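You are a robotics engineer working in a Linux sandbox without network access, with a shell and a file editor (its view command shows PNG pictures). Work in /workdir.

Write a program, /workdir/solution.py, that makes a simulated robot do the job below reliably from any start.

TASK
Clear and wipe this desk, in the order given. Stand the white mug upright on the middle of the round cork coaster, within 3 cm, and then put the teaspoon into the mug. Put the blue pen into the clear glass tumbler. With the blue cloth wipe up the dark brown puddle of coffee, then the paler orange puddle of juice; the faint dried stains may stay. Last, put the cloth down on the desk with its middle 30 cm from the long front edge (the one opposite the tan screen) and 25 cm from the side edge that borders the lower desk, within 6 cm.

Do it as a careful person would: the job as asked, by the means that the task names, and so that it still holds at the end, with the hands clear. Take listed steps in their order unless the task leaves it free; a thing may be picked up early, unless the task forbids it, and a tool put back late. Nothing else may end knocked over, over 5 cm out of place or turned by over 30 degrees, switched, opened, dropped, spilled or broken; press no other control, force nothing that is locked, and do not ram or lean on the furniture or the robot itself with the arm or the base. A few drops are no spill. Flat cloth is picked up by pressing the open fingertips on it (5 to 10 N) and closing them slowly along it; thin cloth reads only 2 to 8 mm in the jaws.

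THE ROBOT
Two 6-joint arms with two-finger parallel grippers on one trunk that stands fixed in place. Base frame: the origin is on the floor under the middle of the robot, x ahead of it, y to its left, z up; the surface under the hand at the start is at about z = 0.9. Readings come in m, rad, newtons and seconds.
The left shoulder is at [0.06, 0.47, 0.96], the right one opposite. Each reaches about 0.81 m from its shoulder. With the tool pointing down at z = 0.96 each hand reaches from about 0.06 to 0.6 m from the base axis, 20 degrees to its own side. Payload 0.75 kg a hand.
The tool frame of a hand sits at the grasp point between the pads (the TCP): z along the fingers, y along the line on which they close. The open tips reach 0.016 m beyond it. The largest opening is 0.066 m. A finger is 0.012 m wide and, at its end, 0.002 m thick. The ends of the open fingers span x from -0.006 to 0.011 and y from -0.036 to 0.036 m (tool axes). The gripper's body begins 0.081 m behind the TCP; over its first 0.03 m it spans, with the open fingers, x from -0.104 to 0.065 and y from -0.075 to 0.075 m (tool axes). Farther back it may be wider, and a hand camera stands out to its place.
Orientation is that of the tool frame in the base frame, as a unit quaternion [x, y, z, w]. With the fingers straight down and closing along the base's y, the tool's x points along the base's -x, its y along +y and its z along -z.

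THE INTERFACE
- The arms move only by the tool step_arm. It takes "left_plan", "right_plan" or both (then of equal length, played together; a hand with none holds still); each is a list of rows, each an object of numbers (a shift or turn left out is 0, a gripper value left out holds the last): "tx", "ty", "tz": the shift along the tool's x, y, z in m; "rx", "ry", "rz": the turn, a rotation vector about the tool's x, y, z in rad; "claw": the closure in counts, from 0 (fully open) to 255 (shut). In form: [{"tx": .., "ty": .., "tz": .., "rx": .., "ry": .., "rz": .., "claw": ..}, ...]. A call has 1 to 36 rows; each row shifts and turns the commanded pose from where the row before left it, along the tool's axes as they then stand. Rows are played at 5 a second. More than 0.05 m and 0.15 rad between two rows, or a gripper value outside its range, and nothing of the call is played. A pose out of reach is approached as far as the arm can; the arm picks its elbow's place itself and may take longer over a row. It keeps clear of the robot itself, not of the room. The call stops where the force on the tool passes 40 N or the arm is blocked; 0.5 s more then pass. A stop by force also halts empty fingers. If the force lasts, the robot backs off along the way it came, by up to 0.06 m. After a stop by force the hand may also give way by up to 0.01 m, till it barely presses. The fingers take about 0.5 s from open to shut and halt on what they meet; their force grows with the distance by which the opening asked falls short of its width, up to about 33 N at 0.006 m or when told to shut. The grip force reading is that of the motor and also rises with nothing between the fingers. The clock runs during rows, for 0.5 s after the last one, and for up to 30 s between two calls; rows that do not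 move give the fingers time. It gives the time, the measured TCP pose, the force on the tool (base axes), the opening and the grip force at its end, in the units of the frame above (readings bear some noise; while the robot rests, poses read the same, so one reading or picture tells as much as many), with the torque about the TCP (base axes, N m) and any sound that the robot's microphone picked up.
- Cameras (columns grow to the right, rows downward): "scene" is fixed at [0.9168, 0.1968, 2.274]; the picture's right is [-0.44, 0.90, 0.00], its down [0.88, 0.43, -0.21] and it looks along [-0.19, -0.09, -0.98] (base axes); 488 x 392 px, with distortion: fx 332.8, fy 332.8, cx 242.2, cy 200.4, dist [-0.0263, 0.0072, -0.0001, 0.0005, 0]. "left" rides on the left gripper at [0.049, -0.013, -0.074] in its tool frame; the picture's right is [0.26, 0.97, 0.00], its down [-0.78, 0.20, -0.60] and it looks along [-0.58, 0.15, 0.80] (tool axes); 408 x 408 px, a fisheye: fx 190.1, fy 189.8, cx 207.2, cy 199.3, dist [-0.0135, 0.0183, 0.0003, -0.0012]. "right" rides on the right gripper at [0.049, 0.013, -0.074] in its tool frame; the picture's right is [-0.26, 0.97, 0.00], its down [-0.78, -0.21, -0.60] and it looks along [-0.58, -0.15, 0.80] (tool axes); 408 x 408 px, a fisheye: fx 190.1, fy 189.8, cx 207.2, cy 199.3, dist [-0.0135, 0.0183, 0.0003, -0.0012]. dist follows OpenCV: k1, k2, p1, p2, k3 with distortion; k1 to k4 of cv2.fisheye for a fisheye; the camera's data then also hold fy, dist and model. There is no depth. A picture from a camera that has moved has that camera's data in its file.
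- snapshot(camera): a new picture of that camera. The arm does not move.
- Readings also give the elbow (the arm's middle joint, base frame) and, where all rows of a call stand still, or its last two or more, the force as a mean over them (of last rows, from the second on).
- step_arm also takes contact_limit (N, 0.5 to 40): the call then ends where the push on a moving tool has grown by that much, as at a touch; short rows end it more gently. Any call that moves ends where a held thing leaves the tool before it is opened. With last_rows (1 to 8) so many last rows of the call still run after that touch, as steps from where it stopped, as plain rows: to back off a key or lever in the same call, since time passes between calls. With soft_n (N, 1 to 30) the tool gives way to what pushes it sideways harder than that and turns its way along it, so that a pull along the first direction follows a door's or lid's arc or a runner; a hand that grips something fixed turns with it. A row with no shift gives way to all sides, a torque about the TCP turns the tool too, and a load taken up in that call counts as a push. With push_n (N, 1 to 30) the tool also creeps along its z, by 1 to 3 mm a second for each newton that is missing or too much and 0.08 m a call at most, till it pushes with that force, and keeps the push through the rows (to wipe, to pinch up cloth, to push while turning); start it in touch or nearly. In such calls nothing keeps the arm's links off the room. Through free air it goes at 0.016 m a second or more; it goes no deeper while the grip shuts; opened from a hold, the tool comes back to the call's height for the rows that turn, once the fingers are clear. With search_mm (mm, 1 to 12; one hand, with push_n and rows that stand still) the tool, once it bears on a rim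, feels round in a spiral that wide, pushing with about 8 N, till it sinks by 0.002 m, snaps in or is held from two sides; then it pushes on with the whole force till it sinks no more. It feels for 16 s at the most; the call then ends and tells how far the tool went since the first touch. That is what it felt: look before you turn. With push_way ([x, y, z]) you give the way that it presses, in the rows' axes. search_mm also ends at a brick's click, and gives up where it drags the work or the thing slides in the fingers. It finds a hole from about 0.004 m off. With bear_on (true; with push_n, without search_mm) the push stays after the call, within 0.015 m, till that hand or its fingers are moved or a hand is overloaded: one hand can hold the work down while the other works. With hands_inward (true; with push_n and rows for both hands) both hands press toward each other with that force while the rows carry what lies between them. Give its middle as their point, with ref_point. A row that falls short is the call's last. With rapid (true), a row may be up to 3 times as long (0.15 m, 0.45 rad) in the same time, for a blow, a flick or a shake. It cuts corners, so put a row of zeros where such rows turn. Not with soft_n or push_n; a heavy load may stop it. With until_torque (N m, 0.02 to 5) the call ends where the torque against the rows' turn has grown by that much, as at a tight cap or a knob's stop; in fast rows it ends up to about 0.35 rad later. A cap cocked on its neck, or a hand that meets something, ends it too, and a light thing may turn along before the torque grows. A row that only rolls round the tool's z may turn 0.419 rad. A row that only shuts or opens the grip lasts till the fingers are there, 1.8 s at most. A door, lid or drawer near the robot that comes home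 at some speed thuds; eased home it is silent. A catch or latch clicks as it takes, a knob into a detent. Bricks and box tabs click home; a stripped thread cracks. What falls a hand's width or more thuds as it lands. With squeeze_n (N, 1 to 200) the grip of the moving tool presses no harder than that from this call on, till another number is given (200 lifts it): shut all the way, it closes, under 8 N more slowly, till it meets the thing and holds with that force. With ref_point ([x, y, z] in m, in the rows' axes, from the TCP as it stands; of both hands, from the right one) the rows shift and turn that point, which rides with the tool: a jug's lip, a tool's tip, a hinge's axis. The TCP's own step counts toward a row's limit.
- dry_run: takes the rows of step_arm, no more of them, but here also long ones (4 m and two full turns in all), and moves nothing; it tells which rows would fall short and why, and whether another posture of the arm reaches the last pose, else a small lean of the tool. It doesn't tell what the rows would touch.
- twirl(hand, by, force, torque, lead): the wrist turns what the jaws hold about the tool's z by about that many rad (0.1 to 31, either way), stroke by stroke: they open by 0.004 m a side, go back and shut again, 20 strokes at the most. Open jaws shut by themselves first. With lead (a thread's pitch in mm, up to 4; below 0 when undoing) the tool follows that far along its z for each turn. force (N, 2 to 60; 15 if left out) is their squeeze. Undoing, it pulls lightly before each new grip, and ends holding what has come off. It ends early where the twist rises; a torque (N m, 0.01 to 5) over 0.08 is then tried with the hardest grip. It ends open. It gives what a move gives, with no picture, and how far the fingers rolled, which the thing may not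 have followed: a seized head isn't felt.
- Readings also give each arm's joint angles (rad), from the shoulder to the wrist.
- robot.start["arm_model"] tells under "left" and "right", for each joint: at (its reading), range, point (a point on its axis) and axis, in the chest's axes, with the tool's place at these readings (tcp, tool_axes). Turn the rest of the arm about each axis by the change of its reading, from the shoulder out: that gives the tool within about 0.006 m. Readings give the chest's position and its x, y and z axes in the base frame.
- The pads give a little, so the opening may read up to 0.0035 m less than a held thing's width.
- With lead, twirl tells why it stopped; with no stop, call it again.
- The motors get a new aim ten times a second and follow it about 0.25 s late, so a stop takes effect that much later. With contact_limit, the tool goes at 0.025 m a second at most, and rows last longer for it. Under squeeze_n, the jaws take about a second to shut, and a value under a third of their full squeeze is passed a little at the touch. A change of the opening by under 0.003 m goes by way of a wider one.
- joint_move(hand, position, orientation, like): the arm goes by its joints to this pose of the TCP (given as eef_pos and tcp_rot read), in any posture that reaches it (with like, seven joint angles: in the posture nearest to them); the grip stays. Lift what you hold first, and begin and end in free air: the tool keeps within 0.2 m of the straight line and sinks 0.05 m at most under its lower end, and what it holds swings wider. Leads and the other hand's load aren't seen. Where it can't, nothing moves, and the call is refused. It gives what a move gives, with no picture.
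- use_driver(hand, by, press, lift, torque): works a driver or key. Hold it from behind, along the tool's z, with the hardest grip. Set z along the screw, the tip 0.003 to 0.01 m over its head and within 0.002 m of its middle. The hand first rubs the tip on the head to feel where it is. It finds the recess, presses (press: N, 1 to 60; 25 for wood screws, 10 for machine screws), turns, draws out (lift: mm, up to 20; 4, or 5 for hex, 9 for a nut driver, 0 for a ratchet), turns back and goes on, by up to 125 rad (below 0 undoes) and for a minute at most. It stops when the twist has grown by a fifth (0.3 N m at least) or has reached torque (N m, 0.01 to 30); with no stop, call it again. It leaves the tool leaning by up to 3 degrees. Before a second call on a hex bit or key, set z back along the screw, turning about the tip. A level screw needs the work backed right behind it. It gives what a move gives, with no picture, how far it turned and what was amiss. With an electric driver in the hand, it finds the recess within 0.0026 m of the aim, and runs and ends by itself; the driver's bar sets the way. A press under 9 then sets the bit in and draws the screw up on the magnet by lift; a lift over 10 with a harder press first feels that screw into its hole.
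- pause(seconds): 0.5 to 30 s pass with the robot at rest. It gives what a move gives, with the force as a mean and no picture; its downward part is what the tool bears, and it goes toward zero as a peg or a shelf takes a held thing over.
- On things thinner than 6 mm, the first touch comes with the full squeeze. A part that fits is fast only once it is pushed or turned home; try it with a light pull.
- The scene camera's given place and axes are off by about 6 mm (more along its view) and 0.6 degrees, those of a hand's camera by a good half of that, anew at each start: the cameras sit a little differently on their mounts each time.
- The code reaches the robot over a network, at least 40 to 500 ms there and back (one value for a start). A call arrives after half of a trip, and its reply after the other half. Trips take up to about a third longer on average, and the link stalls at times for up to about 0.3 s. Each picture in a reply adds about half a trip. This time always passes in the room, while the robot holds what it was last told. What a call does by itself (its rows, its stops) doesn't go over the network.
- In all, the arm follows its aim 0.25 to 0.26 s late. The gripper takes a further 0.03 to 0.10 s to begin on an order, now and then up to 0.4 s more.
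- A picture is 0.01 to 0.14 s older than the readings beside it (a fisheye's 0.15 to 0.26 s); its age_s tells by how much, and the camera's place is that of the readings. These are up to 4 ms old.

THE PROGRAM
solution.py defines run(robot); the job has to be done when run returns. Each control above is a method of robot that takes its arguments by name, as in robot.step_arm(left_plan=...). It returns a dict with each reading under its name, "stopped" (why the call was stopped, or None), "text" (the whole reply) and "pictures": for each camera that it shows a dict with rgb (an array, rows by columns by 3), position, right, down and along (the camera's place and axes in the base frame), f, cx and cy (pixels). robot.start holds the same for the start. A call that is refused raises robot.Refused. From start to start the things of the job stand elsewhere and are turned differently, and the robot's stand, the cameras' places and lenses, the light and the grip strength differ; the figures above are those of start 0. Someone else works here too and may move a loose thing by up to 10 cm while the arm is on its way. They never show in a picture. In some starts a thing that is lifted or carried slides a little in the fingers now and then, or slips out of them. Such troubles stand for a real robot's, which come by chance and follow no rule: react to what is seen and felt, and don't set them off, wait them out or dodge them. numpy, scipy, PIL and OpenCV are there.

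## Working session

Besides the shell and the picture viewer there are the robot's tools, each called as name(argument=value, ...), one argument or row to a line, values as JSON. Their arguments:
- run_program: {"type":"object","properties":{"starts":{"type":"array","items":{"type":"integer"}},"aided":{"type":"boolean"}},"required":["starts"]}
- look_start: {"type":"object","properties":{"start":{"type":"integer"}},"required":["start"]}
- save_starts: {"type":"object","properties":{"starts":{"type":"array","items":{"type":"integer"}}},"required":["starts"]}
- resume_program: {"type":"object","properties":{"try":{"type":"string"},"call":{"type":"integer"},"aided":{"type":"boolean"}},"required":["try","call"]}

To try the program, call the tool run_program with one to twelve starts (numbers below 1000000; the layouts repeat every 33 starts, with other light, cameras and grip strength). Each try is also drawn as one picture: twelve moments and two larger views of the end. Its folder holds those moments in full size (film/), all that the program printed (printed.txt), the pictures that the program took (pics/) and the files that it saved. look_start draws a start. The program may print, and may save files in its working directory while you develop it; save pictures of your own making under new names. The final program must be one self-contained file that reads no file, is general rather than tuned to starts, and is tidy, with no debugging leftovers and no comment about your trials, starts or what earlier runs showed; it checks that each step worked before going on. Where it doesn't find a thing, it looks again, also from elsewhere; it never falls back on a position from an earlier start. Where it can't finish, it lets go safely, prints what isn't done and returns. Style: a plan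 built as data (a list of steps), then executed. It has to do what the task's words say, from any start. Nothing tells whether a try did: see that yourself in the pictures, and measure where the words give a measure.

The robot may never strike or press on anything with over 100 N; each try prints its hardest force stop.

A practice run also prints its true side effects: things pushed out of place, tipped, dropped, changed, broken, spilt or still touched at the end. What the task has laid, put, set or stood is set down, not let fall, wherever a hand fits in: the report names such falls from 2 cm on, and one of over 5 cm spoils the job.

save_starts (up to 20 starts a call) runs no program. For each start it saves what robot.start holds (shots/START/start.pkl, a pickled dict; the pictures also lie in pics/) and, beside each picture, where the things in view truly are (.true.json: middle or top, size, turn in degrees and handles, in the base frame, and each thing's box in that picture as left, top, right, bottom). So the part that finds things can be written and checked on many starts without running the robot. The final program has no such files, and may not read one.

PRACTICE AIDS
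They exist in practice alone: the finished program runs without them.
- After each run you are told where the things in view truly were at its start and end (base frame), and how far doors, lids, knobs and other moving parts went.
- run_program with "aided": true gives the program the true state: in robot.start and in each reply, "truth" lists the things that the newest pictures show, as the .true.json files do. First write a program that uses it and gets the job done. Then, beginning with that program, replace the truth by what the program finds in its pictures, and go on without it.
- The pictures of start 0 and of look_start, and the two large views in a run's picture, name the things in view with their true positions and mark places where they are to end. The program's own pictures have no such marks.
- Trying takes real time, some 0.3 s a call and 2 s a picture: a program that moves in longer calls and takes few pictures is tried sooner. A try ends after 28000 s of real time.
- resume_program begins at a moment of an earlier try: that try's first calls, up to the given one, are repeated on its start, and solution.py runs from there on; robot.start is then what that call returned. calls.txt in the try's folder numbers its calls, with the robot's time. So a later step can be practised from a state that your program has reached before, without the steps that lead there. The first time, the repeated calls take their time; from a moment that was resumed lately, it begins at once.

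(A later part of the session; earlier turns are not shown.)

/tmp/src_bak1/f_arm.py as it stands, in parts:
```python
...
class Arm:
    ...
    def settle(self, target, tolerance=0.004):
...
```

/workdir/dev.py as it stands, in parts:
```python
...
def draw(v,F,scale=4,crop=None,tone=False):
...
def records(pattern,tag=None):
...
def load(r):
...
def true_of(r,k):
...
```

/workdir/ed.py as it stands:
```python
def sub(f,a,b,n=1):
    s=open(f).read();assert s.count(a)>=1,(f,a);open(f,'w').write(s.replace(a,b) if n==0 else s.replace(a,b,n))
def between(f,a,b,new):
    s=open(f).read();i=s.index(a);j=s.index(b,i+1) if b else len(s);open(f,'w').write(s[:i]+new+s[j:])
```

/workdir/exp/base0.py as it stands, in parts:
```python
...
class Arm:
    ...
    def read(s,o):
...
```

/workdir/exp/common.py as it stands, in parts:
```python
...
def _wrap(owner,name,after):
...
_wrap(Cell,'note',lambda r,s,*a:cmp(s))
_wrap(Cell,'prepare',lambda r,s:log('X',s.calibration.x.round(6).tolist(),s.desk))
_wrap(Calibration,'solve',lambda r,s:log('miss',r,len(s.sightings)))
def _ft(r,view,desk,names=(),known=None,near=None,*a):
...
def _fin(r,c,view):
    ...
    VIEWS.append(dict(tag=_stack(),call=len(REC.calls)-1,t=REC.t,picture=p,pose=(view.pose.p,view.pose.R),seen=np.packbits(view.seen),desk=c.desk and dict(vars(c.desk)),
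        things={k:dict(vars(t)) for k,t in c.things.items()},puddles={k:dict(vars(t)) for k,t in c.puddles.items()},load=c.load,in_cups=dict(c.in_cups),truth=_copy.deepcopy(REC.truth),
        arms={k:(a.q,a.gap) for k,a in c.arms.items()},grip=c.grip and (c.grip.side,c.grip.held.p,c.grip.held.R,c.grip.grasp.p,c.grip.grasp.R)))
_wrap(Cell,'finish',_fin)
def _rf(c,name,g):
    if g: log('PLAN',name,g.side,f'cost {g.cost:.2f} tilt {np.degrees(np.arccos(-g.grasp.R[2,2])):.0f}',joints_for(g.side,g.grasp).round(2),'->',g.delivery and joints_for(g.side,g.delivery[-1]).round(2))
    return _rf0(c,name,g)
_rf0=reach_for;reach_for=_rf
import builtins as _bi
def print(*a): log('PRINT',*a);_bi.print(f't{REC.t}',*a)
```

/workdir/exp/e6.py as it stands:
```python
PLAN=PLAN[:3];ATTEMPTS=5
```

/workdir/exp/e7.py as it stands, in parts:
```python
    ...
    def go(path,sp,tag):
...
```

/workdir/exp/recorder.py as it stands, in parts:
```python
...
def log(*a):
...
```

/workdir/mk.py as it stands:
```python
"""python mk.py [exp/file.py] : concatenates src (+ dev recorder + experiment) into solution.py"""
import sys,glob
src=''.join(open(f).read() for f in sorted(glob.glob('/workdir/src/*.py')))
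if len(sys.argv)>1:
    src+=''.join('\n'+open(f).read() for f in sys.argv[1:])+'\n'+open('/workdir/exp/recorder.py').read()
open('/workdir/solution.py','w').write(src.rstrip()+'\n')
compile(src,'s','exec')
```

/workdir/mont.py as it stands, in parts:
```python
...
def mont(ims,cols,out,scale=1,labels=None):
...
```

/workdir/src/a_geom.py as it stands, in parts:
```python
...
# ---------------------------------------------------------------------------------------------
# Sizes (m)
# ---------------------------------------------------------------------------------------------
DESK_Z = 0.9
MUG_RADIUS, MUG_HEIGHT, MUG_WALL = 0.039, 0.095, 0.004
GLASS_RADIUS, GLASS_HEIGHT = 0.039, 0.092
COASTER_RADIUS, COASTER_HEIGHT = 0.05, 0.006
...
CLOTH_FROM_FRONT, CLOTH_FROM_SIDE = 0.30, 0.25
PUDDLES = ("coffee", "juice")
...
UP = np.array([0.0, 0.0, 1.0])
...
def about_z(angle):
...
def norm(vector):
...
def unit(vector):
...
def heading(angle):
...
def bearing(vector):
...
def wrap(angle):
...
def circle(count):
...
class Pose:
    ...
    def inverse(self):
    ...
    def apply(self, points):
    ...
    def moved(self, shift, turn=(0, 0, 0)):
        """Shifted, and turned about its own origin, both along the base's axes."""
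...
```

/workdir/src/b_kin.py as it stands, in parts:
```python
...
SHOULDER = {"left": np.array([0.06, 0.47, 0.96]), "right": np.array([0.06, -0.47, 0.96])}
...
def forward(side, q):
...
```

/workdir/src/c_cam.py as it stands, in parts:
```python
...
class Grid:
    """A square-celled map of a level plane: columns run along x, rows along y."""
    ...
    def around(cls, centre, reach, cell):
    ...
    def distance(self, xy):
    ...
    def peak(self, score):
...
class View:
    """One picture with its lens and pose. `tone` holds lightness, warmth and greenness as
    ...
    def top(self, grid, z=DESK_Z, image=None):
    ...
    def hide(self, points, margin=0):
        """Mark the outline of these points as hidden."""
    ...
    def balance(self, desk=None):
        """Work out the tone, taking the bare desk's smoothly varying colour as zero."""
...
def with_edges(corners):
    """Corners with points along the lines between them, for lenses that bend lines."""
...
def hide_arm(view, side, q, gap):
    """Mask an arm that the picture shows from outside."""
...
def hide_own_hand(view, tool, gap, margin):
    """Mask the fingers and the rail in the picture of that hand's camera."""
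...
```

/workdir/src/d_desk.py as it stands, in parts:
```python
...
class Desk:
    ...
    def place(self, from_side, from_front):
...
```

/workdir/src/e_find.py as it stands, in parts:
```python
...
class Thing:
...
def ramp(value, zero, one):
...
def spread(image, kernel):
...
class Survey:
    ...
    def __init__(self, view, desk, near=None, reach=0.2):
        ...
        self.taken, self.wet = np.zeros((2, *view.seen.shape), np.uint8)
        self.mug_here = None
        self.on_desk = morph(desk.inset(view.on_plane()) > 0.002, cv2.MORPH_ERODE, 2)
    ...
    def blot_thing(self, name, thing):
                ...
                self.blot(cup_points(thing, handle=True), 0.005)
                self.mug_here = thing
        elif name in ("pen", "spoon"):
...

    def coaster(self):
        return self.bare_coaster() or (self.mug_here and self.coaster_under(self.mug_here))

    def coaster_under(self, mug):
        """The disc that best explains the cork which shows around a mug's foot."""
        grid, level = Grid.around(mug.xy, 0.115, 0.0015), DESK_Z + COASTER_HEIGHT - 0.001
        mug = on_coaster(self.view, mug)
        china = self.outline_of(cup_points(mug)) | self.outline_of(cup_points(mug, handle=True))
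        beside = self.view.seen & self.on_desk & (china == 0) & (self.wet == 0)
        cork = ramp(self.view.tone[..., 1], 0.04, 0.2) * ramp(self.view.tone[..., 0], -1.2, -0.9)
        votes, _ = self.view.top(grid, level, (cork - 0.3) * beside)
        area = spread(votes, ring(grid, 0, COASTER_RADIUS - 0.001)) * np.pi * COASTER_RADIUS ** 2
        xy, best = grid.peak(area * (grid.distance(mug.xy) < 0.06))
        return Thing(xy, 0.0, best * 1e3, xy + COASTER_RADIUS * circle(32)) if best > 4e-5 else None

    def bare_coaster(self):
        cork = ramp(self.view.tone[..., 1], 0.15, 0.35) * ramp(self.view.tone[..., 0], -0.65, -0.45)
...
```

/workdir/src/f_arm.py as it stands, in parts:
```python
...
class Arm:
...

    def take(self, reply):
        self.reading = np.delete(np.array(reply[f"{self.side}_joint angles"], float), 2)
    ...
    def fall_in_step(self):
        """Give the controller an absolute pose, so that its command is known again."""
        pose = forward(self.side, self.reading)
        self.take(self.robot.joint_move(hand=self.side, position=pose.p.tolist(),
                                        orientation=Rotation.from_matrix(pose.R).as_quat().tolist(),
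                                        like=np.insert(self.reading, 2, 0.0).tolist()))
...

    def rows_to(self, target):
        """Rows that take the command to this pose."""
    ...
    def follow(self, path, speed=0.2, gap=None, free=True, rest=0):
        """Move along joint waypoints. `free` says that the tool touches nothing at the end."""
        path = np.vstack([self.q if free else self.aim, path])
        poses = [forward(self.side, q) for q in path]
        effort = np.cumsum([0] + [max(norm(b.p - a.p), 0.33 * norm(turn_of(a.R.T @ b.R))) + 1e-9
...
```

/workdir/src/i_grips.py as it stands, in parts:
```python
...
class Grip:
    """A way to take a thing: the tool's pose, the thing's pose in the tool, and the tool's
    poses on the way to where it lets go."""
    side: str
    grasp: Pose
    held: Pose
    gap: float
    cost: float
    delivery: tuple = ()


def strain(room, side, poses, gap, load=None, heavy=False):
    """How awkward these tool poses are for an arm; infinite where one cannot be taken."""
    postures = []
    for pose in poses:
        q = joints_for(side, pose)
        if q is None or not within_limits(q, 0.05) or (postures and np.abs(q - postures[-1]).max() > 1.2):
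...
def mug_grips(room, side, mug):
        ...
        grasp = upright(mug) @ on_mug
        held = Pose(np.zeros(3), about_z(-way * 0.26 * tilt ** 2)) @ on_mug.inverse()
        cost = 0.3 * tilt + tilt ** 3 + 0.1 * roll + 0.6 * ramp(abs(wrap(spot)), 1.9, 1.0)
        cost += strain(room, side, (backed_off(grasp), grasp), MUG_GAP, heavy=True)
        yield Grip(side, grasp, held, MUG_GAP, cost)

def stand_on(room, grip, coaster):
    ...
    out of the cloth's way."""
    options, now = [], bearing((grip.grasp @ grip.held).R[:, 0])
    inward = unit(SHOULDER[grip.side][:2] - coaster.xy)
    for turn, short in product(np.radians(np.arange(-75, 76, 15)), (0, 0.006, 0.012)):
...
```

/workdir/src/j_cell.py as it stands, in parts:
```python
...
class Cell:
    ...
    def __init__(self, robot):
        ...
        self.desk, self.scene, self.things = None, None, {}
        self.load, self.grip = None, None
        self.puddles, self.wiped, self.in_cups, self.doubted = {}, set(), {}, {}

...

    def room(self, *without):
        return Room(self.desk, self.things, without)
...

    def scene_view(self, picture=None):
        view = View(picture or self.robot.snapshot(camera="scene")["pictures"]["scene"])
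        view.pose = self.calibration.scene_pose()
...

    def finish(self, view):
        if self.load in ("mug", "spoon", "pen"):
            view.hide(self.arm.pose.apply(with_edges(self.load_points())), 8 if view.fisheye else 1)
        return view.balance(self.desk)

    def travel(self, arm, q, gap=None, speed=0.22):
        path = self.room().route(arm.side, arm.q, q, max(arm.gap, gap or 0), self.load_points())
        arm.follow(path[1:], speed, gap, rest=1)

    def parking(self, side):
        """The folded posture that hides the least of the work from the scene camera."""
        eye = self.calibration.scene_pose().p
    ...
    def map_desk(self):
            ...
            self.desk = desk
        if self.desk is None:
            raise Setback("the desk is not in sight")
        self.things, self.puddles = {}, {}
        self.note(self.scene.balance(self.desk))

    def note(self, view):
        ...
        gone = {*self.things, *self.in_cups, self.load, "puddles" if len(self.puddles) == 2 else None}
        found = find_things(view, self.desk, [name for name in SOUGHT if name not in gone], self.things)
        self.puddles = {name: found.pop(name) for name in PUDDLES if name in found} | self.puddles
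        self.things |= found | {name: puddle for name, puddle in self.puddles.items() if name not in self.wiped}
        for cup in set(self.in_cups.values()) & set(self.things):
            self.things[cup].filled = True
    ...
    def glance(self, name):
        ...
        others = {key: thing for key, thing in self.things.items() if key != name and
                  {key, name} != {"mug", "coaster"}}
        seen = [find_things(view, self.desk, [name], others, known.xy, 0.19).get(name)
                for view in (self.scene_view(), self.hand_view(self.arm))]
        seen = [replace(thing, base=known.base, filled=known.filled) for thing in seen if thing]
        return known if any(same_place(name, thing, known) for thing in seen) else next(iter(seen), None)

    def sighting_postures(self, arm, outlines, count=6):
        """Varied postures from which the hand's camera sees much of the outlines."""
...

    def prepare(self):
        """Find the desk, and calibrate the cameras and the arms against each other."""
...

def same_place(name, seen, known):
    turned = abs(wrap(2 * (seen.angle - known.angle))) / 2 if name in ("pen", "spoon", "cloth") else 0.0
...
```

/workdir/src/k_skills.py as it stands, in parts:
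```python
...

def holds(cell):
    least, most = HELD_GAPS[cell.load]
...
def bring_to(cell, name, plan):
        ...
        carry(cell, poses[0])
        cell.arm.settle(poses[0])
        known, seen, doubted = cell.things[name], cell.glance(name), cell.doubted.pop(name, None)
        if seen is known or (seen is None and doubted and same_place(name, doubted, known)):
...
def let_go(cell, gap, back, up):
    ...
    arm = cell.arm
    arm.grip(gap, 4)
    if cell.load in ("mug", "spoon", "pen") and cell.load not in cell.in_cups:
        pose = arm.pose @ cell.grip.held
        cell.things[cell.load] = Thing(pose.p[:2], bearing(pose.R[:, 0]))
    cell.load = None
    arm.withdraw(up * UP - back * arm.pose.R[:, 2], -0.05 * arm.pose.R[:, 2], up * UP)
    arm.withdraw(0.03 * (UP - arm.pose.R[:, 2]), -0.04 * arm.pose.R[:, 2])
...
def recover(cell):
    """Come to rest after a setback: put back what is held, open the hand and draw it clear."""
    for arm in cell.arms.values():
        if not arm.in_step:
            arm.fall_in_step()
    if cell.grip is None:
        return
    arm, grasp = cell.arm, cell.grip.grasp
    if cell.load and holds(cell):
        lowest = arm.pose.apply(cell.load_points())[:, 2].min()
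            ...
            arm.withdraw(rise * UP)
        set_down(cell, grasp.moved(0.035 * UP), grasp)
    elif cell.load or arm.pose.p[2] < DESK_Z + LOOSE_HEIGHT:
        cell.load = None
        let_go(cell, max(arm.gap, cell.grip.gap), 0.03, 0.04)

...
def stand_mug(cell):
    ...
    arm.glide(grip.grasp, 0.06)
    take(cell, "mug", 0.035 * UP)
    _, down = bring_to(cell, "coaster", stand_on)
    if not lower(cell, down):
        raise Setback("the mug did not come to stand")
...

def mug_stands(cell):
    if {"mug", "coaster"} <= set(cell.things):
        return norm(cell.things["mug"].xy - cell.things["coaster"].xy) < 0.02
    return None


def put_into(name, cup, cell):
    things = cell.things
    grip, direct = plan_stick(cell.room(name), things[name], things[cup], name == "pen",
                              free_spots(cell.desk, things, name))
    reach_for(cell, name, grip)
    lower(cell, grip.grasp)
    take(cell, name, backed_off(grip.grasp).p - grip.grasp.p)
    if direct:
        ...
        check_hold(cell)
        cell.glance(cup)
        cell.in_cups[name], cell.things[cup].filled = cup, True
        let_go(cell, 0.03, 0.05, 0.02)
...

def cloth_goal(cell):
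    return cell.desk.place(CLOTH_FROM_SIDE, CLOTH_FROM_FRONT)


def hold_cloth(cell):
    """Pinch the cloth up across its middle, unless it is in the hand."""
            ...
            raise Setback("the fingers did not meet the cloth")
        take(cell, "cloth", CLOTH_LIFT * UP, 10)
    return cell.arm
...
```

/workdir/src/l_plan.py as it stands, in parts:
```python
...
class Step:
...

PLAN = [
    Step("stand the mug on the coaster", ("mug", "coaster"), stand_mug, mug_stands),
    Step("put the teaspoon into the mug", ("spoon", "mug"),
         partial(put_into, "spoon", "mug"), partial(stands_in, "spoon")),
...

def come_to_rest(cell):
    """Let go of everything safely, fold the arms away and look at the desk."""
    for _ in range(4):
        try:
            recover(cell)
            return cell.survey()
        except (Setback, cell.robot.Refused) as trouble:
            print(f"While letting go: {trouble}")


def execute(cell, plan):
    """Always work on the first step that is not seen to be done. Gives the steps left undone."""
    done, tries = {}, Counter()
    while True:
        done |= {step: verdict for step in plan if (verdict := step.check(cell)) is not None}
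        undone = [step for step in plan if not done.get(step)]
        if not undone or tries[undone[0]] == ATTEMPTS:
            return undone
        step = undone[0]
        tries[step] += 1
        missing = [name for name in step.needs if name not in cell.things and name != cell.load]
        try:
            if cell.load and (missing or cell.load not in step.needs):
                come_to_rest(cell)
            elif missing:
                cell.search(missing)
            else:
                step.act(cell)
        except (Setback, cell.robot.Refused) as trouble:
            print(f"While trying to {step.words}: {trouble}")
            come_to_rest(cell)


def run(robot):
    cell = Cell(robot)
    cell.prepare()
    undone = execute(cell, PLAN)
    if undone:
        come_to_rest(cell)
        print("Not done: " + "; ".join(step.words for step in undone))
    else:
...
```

```bash
cd /workdir && python - <<'EOF'
from ed import *
f='src/i_grips.py'
sub(f,'''    """A way to take a thing: the tool's pose, the thing's pose in the tool, and the tool's
    poses on the way to where it lets go."""
    side: str
    grasp: Pose
    held: Pose
    gap: float
    cost: float
    delivery: tuple = ()
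''','''    """A way to take a thing: the tool's pose, the thing's pose in the tool, and the tool's
    poses on the way to where it lets go. The jaws and the weight may turn the thing by `twist`."""
    side: str
    grasp: Pose
    held: Pose
    gap: float
    cost: float
    delivery: tuple = ()
    twist: float = 0.0

    @property
    def rest(self):
        """The tool's pose at which the held thing stands level where it was taken."""
        return self.grasp @ Pose(np.zeros(3), about_z(-self.twist))
''')
sub(f,"The jaws and the weight may turn the thing by `twist`.","Its weight turns the thing by `twist` about the fingers.")
sub(f,'''    poses on the way to where it lets go. Its weight turns the thing by `twist` about the fingers."""''','''    poses on the way to where it lets go. Its weight turns it by `twist` about the fingers."""''')
sub(f,'''        held = Pose(np.zeros(3), about_z(-way * 0.26 * tilt ** 2)) @ on_mug.inverse()
''','''        twist = -way * 0.26 * tilt ** 2
''')
sub(f,'''        yield Grip(side, grasp, held, MUG_GAP, cost)''','''        yield Grip(side, grasp, Pose(np.zeros(3), about_z(twist)) @ on_mug.inverse(), MUG_GAP, cost, twist=twist)''')
sub(f,'''(grip.grasp @ grip.held).R[:, 0])
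    inward''','''(grip.rest @ grip.held).R[:, 0])
    inward''')
f='src/k_skills.py'
between(f,'def take(','def holds','''def take(cell, name, lifted, steps=4):
    """Shut the jaws on a thing and lift it to that pose of the tool."""
    cell.arm.grip(0.0, steps)
    cell.bear(name)
    check_hold(cell)
    del cell.things[name]
    cell.arm.glide(lifted, 0.05)
    check_hold(cell)


''')
sub(f,'''        cell.arm.settle(poses[0])
''','')
sub(f,'''    cell.load = None
    arm.withdraw(up''','''    cell.bear(None)
    arm.withdraw(up''')
sub(f,'''    arm.grip(gap, 4)
''','''    arm.grip(gap, 4)
''')
sub(f,'''    arm, grasp = cell.arm, cell.grip.grasp
''','''    arm, rest = cell.arm, cell.grip.rest
''')
sub(f,'''        set_down(cell, grasp.moved(0.035 * UP), grasp)
    elif cell.load or arm.pose.p[2] < DESK_Z + LOOSE_HEIGHT:
        cell.load = None
''','''        set_down(cell, raised(arm.side, rest, MUG_LIFT), rest)
    elif cell.load or arm.pose.p[2] < DESK_Z + LOOSE_HEIGHT:
        cell.bear(None)
''')
sub(f,'take(cell, "mug", 0.035 * UP)','take(cell, "mug", raised(arm.side, grip.rest, MUG_LIFT))')
sub(f,'take(cell, name, backed_off(grip.grasp).p - grip.grasp.p)','take(cell, name, backed_off(grip.grasp))')
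sub(f,'take(cell, "cloth", CLOTH_LIFT * UP, 10)','take(cell, "cloth", grip.grasp.moved(CLOTH_LIFT * UP), 10)')
sub(f,'''def cloth_goal(cell):
    return cell.desk.place(CLOTH_FROM_SIDE, CLOTH_FROM_FRONT)


''','')
sub(f,'cloth_goal(cell)','cell.desk.cloth_place',0)
sub(f,'''    _, down = bring_to(cell, "coaster", stand_on)
    if not lower(cell, down):''','''    over, down = bring_to(cell, "coaster", stand_on)
    if not lower(cell, down, unit(down.p - over.p)):''')
between(f,'def mug_stands','def put_into','''def mug_stands(cell):
    if {"mug", "coaster"} <= set(cell.things):
        mug, coaster = cell.things["mug"], cell.things["coaster"]
        off = norm(mug.xy + 0.006 * heading(mug.angle) - coaster.xy)
        if not 0.018 < off < 0.027:
            return off <= 0.018
    return None


''')
f='src/j_cell.py'
sub(f,'''    def room(self''','''    def bear(self, name):
        self.load, self.arm.weight = name, MUG_WEIGHT if name == "mug" else 0.0

    def room(self''')
sub('src/a_geom.py','''GLASS_RADIUS,''','''MUG_WEIGHT = 3.3
GLASS_RADIUS,''')
sub('src/a_geom.py','# Sizes (m)','# Sizes (m) and weights (N)')
sub(f,'''        found = find_things(view, self.desk, [name for name in SOUGHT if name not in gone], self.things)
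        self.puddles = {name: found.pop(name) for name in PUDDLES if name in found} | self.puddles
        self.things |= found | {name: puddle for name, puddle in self.puddles.items() if name not in self.wiped}
''','''        self.things |= {name: puddle for name, puddle in self.puddles.items() if name not in self.wiped}
        found = find_things(view, self.desk, [name for name in SOUGHT if name not in gone], self.things)
        self.things = found | self.things
        self.puddles |= {name: self.things[name] for name in PUDDLES if name in self.things}
''')
between(f,'    def prepare(self)','def same_place','''    def find_the_desk(self):
        """Map the desk, swinging the folded arms about as long as it does not show."""
        for swing in (None, 0.9, -0.3, 0.3, 1.5, -0.9):
            for arm in self.arms.values() if swing else ():
                arm.follow([np.r_[arm.q[0], FOLDED[1:]], np.r_[swing, FOLDED[1:]]], rest=1)
            self.scene = self.scene_view()
            if self.map_desk():
                return
        raise Setback("the desk is not in sight")

    def prepare(self):
        """Find the desk, and calibrate the cameras and the arms against each other."""
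        self.find_the_desk()
        self.park()
        self.find_the_desk()
        for arm in sorted(self.arms.values(), key=lambda arm: norm(SHOULDER[arm.side][:2] - self.desk.corner)):
            self.calibrate(arm)
        self.survey()
        self.prepared = True


''')
sub(f,'''        if self.desk is None:
            raise Setback("the desk is not in sight")
        self.things, self.puddles = {}, {}
        self.note(self.scene.balance(self.desk))
''','''        if self.desk is not None:
            self.things, self.puddles = {}, {}
            self.note(self.scene.balance(self.desk))
        return self.desk is not None
''')
sub(f,'''    def scene_view(self, picture=None):
        view = View(picture or self.robot.snapshot''','''    def scene_view(self):
        view = View(self.robot.snapshot''')
sub(f,'''        self.load, self.grip = None, None
''','''        self.load, self.grip, self.prepared = None, None, False
''')
f='src/l_plan.py'
sub(f,'''PLAN = [
''','''PLAN = [
    Step("find the desk and calibrate", (), Cell.prepare, lambda cell: cell.prepared),
''')
between(f,'def come_to_rest',None,'''def come_to_rest(cell):
    """Let go of everything safely, fold the arms away and look at the desk."""
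    for _ in range(4):
        try:
            recover(cell)
            return cell.desk and cell.survey()
        except (Setback, cell.robot.Refused) as trouble:
            print(f"While letting go: {trouble}")


def execute(cell, plan):
    """Always work on the first step that is not seen to be done. Gives the steps left undone."""
    done, tries = {}, Counter()
    while True:
        done |= {step: verdict for step in plan if (verdict := step.check(cell)) is not None}
        undone = [step for step in plan if not done.get(step)]
        if not undone or tries[undone[0]] == ATTEMPTS:
            return undone
        step = undone[0]
        tries[step] += 1
        missing = [name for name in step.needs if name not in cell.things and name != cell.load]
        try:
            if cell.load and (missing or cell.load != "cloth" or "cloth" not in step.needs):
                come_to_rest(cell)
            elif missing:
                cell.search(missing)
            else:
                step.act(cell)
        except (Setback, cell.robot.Refused) as trouble:
            print(f"While trying to {step.words}: {trouble}")
            come_to_rest(cell)


def run(robot):
    cell = Cell(robot)
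    undone = execute(cell, PLAN)
    if undone:
        come_to_rest(cell)
        print("Not done: " + "; ".join(step.words for step in undone))
    else:
        print("The desk is cleared and wiped.")
''')
f='src/f_arm.py'
sub(f,'''    def rows_to(self''','''    def rows_to(self''')
sub(f,'''        path = np.vstack([self.q if free else self.aim, path])
''','''        self.fall_in_step()
        path = np.vstack([self.q if free else self.aim, path])
''')
sub(f,'''so that its command is known again."""
''','''so that its command is known again."""
        if self.in_step:
            return
''')
sub('src/k_skills.py','''    for arm in cell.arms.values():
        if not arm.in_step:
            arm.fall_in_step()
    if cell.grip is None:''','''    if cell.grip is None:''')
sub('exp/e6.py','PLAN[:3]','PLAN[:4]')
sub('exp/common.py',"_wrap(Cell,'prepare',lambda r,s:log('X',s.calibration.x.round(6).tolist(),s.desk))\n","_wrap(Cell,'calibrate',lambda r,s,a:log('X',s.calibration.x.round(6).tolist(),s.desk))\n")
EOF
cat > exp/evalglance.py <<'EOF'
exec(open('/workdir/dev.py').read())
want=sys.argv[2].split(',');S=Counter();rows=[]
for r in records(sys.argv[1],lambda r:'glance' in r['tag']):
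    name=r.get('name') or ({'mug':'coaster','spoon':'mug','pen':'tumbler'}.get(r['load']) if r['load'] else 'mug' if 'stand_mug' in r['tag'] else ('spoon' if not r['in_cups'] else 'pen'))
    if name not in want: continue
    v,D,F=load(r);T=true_of(r,name);known=F[name]
    others={k:t for k,t in F.items() if k!=name and {k,name}!={'mug','coaster'}}
    f=find_things(v,D,[name],others,known.xy,0.19).get(name)
    if norm(known.xy-T.xy)>0.15: continue
    rows.append((r['run'],r['call'],name,'hand' if r['hand'] else 'scene',None if f is None else (((f.xy-T.xy)*1e3).round().tolist(),round(f.score,2),round(np.degrees(wrap(f.angle-T.angle))) if name in('pen','spoon') else 0),round(norm(known.xy-T.xy)*1e3)))
    e=None if f is None else norm(f.xy-T.xy)
    S[(name,r['load'],rows[-1][3],'miss' if e is None else 'ok' if e<0.012 else 'wrong')]+=1
    if len(sys.argv)>3 or (e is None and r['hand']) or (e or 0)>0.012: print(*rows[-1])
for k in sorted(S,key=str): print(k,S[k])
EOF
python exp/evalglance.py '013_*' coaster,mug,spoon,pen,tumbler
```

```text
013/10 43 coaster hand None 5
013/10 54 mug hand None 4
013/10 73 mug hand None 5
013/11 43 coaster hand None 1
013/12 43 coaster hand None 6
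013/12 101 coaster hand None 8
013/2 43 coaster hand None 11
013/2 116 mug hand None 2
013/3 34 mug scene ([10.0, 12.0], np.float32(0.26), 0) 11
013/3 42 coaster hand ([6.0, 11.0], np.float64(0.65), 0) 13
013/3 54 mug hand None 12
013/3 59 mug hand None 12
013/3 77 mug hand None 14
013/3 82 mug hand None 14
013/4 42 coaster hand None 8
013/5 43 coaster hand None 38
013/6 43 coaster hand None 2
013/6 125 mug hand None 2
013/6 130 mug hand None 2
013/7 34 mug scene ([14.0, 11.0], np.float32(0.12), 0) 1
013/7 42 coaster hand None 1
013/7 99 coaster hand None 1
013/8 35 mug hand ([4.0, 11.0], np.float32(0.86), 0) 73
013/9 41 coaster hand None 7
013/9 121 coaster hand None 5
('coaster', 'mug', 'hand', 'miss') 12
('coaster', 'mug', 'hand', 'ok') 6
('coaster', 'mug', 'hand', 'wrong') 1
('coaster', 'mug', 'scene', 'miss') 16
('coaster', 'mug', 'scene', 'ok') 3
('mug', 'spoon', 'hand', 'miss') 2
('mug', 'spoon', 'scene', 'ok') 2
('mug', None, 'hand', 'miss') 7
('mug', None, 'hand', 'ok') 34
('mug', None, 'hand', 'wrong') 1
('mug', None, 'scene', 'miss') 17
('mug', None, 'scene', 'ok') 23
('mug', None, 'scene', 'wrong') 2
('spoon', None, 'hand', 'ok') 1
('spoon', None, 'scene', 'ok') 1
```

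```bash
cd /workdir && cat > exp/t.py <<'EOF'
exec(open('/workdir/dev.py').read())
ims=[];lab=[]
for r in records('013_*',lambda r:r['hand'] and 'glance' in r['tag'] and (r['load'] and r['call']<45 or r['load']=='spoon')):
    v,D,F=load(r);k='coaster' if r['load']=='mug' else 'mug'
    ims.append(draw(v,{k:F[k]},1));lab.append(f"{r['run']} {r['call']}")
mont(ims,4,'v/a.png',0.9,lab)
EOF
python exp/t.py
```

```text
(no output)
```

View /workdir/v/a.png

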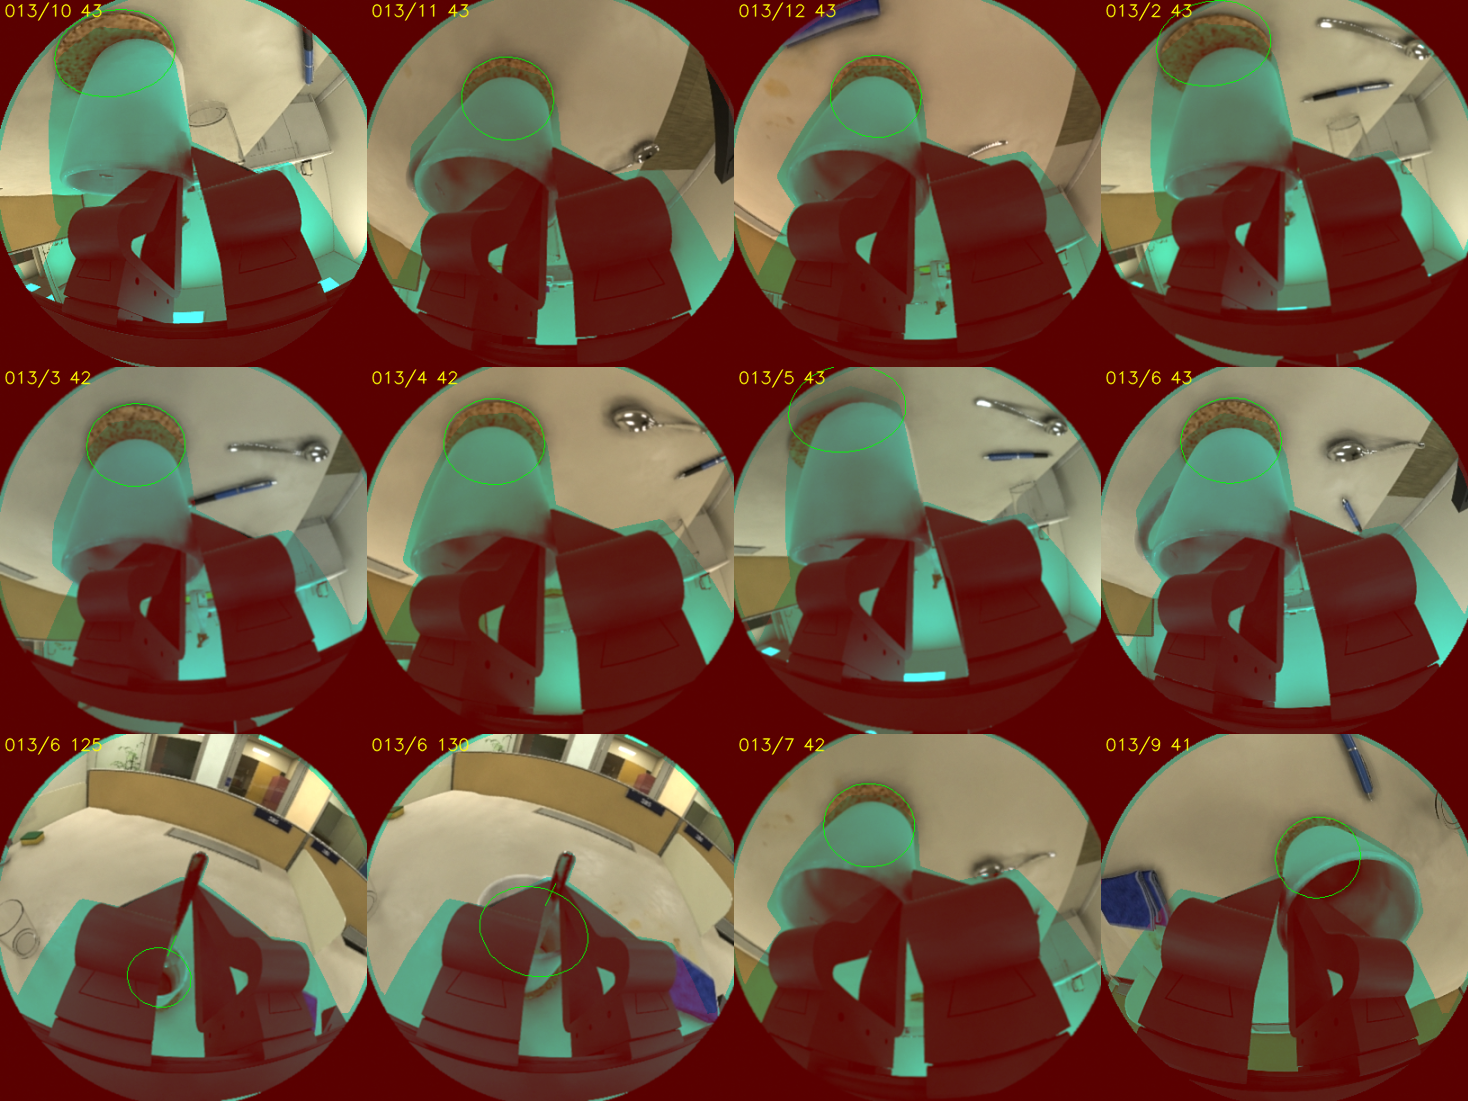

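```bash
cd /workdir && python - <<'EOF'
from ed import *
f='src/e_find.py'
between(f,'    def coaster(self):','    def bare_coaster','''    def coaster(self):
        return self.bare_coaster() or (self.cover and self.covered_coaster(self.cover))

    def covered_coaster(self, mug):
        """The disc that best explains the cork which shows around a mug's foot."""
        grid, level = Grid.around(mug.xy, 0.115, 0.0015), DESK_Z + COASTER_HEIGHT - 0.001
        china = self.outline_of(cup_points(mug)) | self.outline_of(cup_points(mug, handle=True))
        beside = self.view.seen & self.on_desk & (china == 0) & (self.wet == 0)
        cork = ramp(self.view.tone[..., 1], 0.04, 0.2) * ramp(self.view.tone[..., 0], -1.2, -0.9)
        votes, _ = self.view.top(grid, level, (cork - 0.3) * beside)
        area = spread(votes, ring(grid, 0, COASTER_RADIUS - 0.001)) * np.pi * COASTER_RADIUS ** 2
        xy, best = grid.peak(area * (grid.distance(mug.xy) < 0.06))
        return Thing(xy, 0.0, best * 1e3, xy + COASTER_RADIUS * circle(32)) if best > 4e-5 else None

''')
sub(f,'self.mug_here = None','self.cover = None')
sub(f,'self.mug_here = thing','self.cover = thing if thing.base > DESK_Z else on_coaster(self.view, thing)')
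f='src/j_cell.py'
between(f,'    def finish(self','    def travel','''    def finish(self, view):
        if self.load in ("spoon", "pen"):
            view.hide(self.arm.pose.apply(with_edges(self.load_points())), 8 if view.fisheye else 1)
        return view.balance(self.desk)

    def carried(self):
        """The thing in the hand, where it is now."""
        pose = self.arm.pose @ self.grip.held
        return Thing(pose.p[:2], bearing(pose.R[:, 0]), base=pose.p[2])

''')
sub(f,'''                  {key, name} != {"mug", "coaster"}}
''','''                  {key, name} != {"mug", "coaster"}}
        if self.load == "mug":
            others["mug"] = self.carried()
''')
sub('src/k_skills.py','''        pose = arm.pose @ cell.grip.held
        cell.things[cell.load] = Thing(pose.p[:2], bearing(pose.R[:, 0]))
''','''        cell.things[cell.load] = cell.carried()
''')
sub('exp/evalglance.py',"    f=find_things(","""    if r['load']=='mug':
        h=r['grip'][0];tool=forward(h,r['arms'][h][0]);P=tool@Pose(*r['grip'][1:3]);others['mug']=Thing(P.p[:2],bearing(P.R[:,0]),base=P.p[2])
        if sys.argv[1].startswith('013'):
            p=dict(r['picture']);p['rgb']=v.rgb;w=View(p);w.pose=v.pose
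            if r['hand']: hide_own_hand(w,tool,r['arms'][h][1],5)
            else: [hide_arm(w,k,*a) for k,a in r['arms'].items()]
            v=w.balance(D)
    f=find_things(""")
EOF
python exp/evalglance.py '013_*' coaster all
```

```text
013/10 42 coaster scene ([-2.0, -5.0], 0.4, 0) 5
013/10 43 coaster hand ([-5.0, -0.0], 0.98, 0) 5
013/10 61 coaster scene ([-2.0, -2.0], 0.82, 0) 6
013/10 62 coaster hand ([-2.0, 0.0], np.float64(0.57), 0) 6
013/11 42 coaster scene None 1
013/11 43 coaster hand ([-1.0, -0.0], np.float64(0.61), 0) 1
013/11 101 coaster scene None 1
013/11 102 coaster hand ([1.0, 0.0], np.float64(0.67), 0) 1
013/12 42 coaster scene ([5.0, 9.0], 0.38, 0) 6
013/12 43 coaster hand ([5.0, 6.0], 0.96, 0) 6
013/12 100 coaster scene ([8.0, 8.0], 1.01, 0) 8
013/12 101 coaster hand ([6.0, 4.0], 1.12, 0) 8
013/2 42 coaster scene ([-8.0, -3.0], 0.65, 0) 11
013/2 43 coaster hand ([-3.0, 4.0], 0.98, 0) 11
013/2 62 coaster scene ([-5.0, -3.0], 0.85, 0) 2
013/2 63 coaster hand ([-4.0, -1.0], np.float64(0.61), 0) 2
013/2 122 coaster scene ([-3.0, -2.0], 1.06, 0) 7
013/2 123 coaster hand ([-4.0, -2.0], np.float64(0.61), 0) 7
013/3 41 coaster scene ([8.0, 13.0], 0.49, 0) 13
013/3 42 coaster hand ([7.0, 12.0], np.float64(0.68), 0) 13
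013/4 41 coaster scene ([-4.0, 1.0], 1.51, 0) 8
013/4 42 coaster hand ([-5.0, -0.0], np.float64(0.63), 0) 8
013/5 42 coaster scene ([-3.0, 2.0], np.float64(0.41), 0) 38
013/5 43 coaster hand ([2.0, 3.0], 0.2, 0) 38
013/6 42 coaster scene ([4.0, 4.0], 1.43, 0) 2
013/6 43 coaster hand ([4.0, 3.0], np.float64(0.61), 0) 2
013/7 41 coaster scene ([3.0, 3.0], 1.49, 0) 1
013/7 42 coaster hand ([0.0, 1.0], np.float64(0.6), 0) 1
013/7 98 coaster scene ([-2.0, 0.0], np.float64(0.4), 0) 1
013/7 99 coaster hand ([-2.0, -3.0], 1.11, 0) 1
013/8 46 coaster scene ([2.0, 2.0], 0.71, 0) 3
013/8 47 coaster hand ([-2.0, 2.0], np.float64(0.66), 0) 3
013/8 105 coaster scene ([-3.0, 15.0], 0.13, 0) 3
013/8 106 coaster hand ([-2.0, 1.0], np.float64(0.65), 0) 3
013/9 40 coaster scene ([8.0, -10.0], 1.84, 0) 7
013/9 41 coaster hand ([4.0, -4.0], 0.63, 0) 7
013/9 120 coaster scene ([10.0, -9.0], 1.91, 0) 5
013/9 121 coaster hand None 5
('coaster', 'mug', 'hand', 'miss') 1
('coaster', 'mug', 'hand', 'ok') 17
('coaster', 'mug', 'hand', 'wrong') 1
('coaster', 'mug', 'scene', 'miss') 2
('coaster', 'mug', 'scene', 'ok') 13
('coaster', 'mug', 'scene', 'wrong') 4
```

```bash
cd /workdir && python - <<'EOF'
from ed import *
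f='src/j_cell.py'
between(f,'''        seen = [find_things(view''','    def sighting_postures','''        elsewhere = None
        for look in (partial(self.hand_view, self.arm), self.scene_view):
            seen = find_things(look(), self.desk, [name], others, known.xy, 0.19).get(name)
            if seen and same_place(name, seen, known):
                return known
            elsewhere = elsewhere or seen
        return elsewhere and replace(elsewhere, base=known.base, filled=known.filled)

''')
sub('src/k_skills.py','''        cell.glance(cup)
''','''        cell.hand_view(cell.arm), cell.scene_view()
''')
sub('exp/common.py',"load=c.load,in_cups","name=_glanced[0],load=c.load,in_cups")
sub('exp/common.py',"_wrap(Cell,'finish',_fin)","""_wrap(Cell,'finish',_fin)
_glanced=[None];_g0=Cell.glance
def _gl(s,name):
    _glanced[0]=name;return _g0(s,name)
Cell.glance=_gl""")
EOF
python mk.py exp/common.py exp/e6.py
```

```text
(no output)
```

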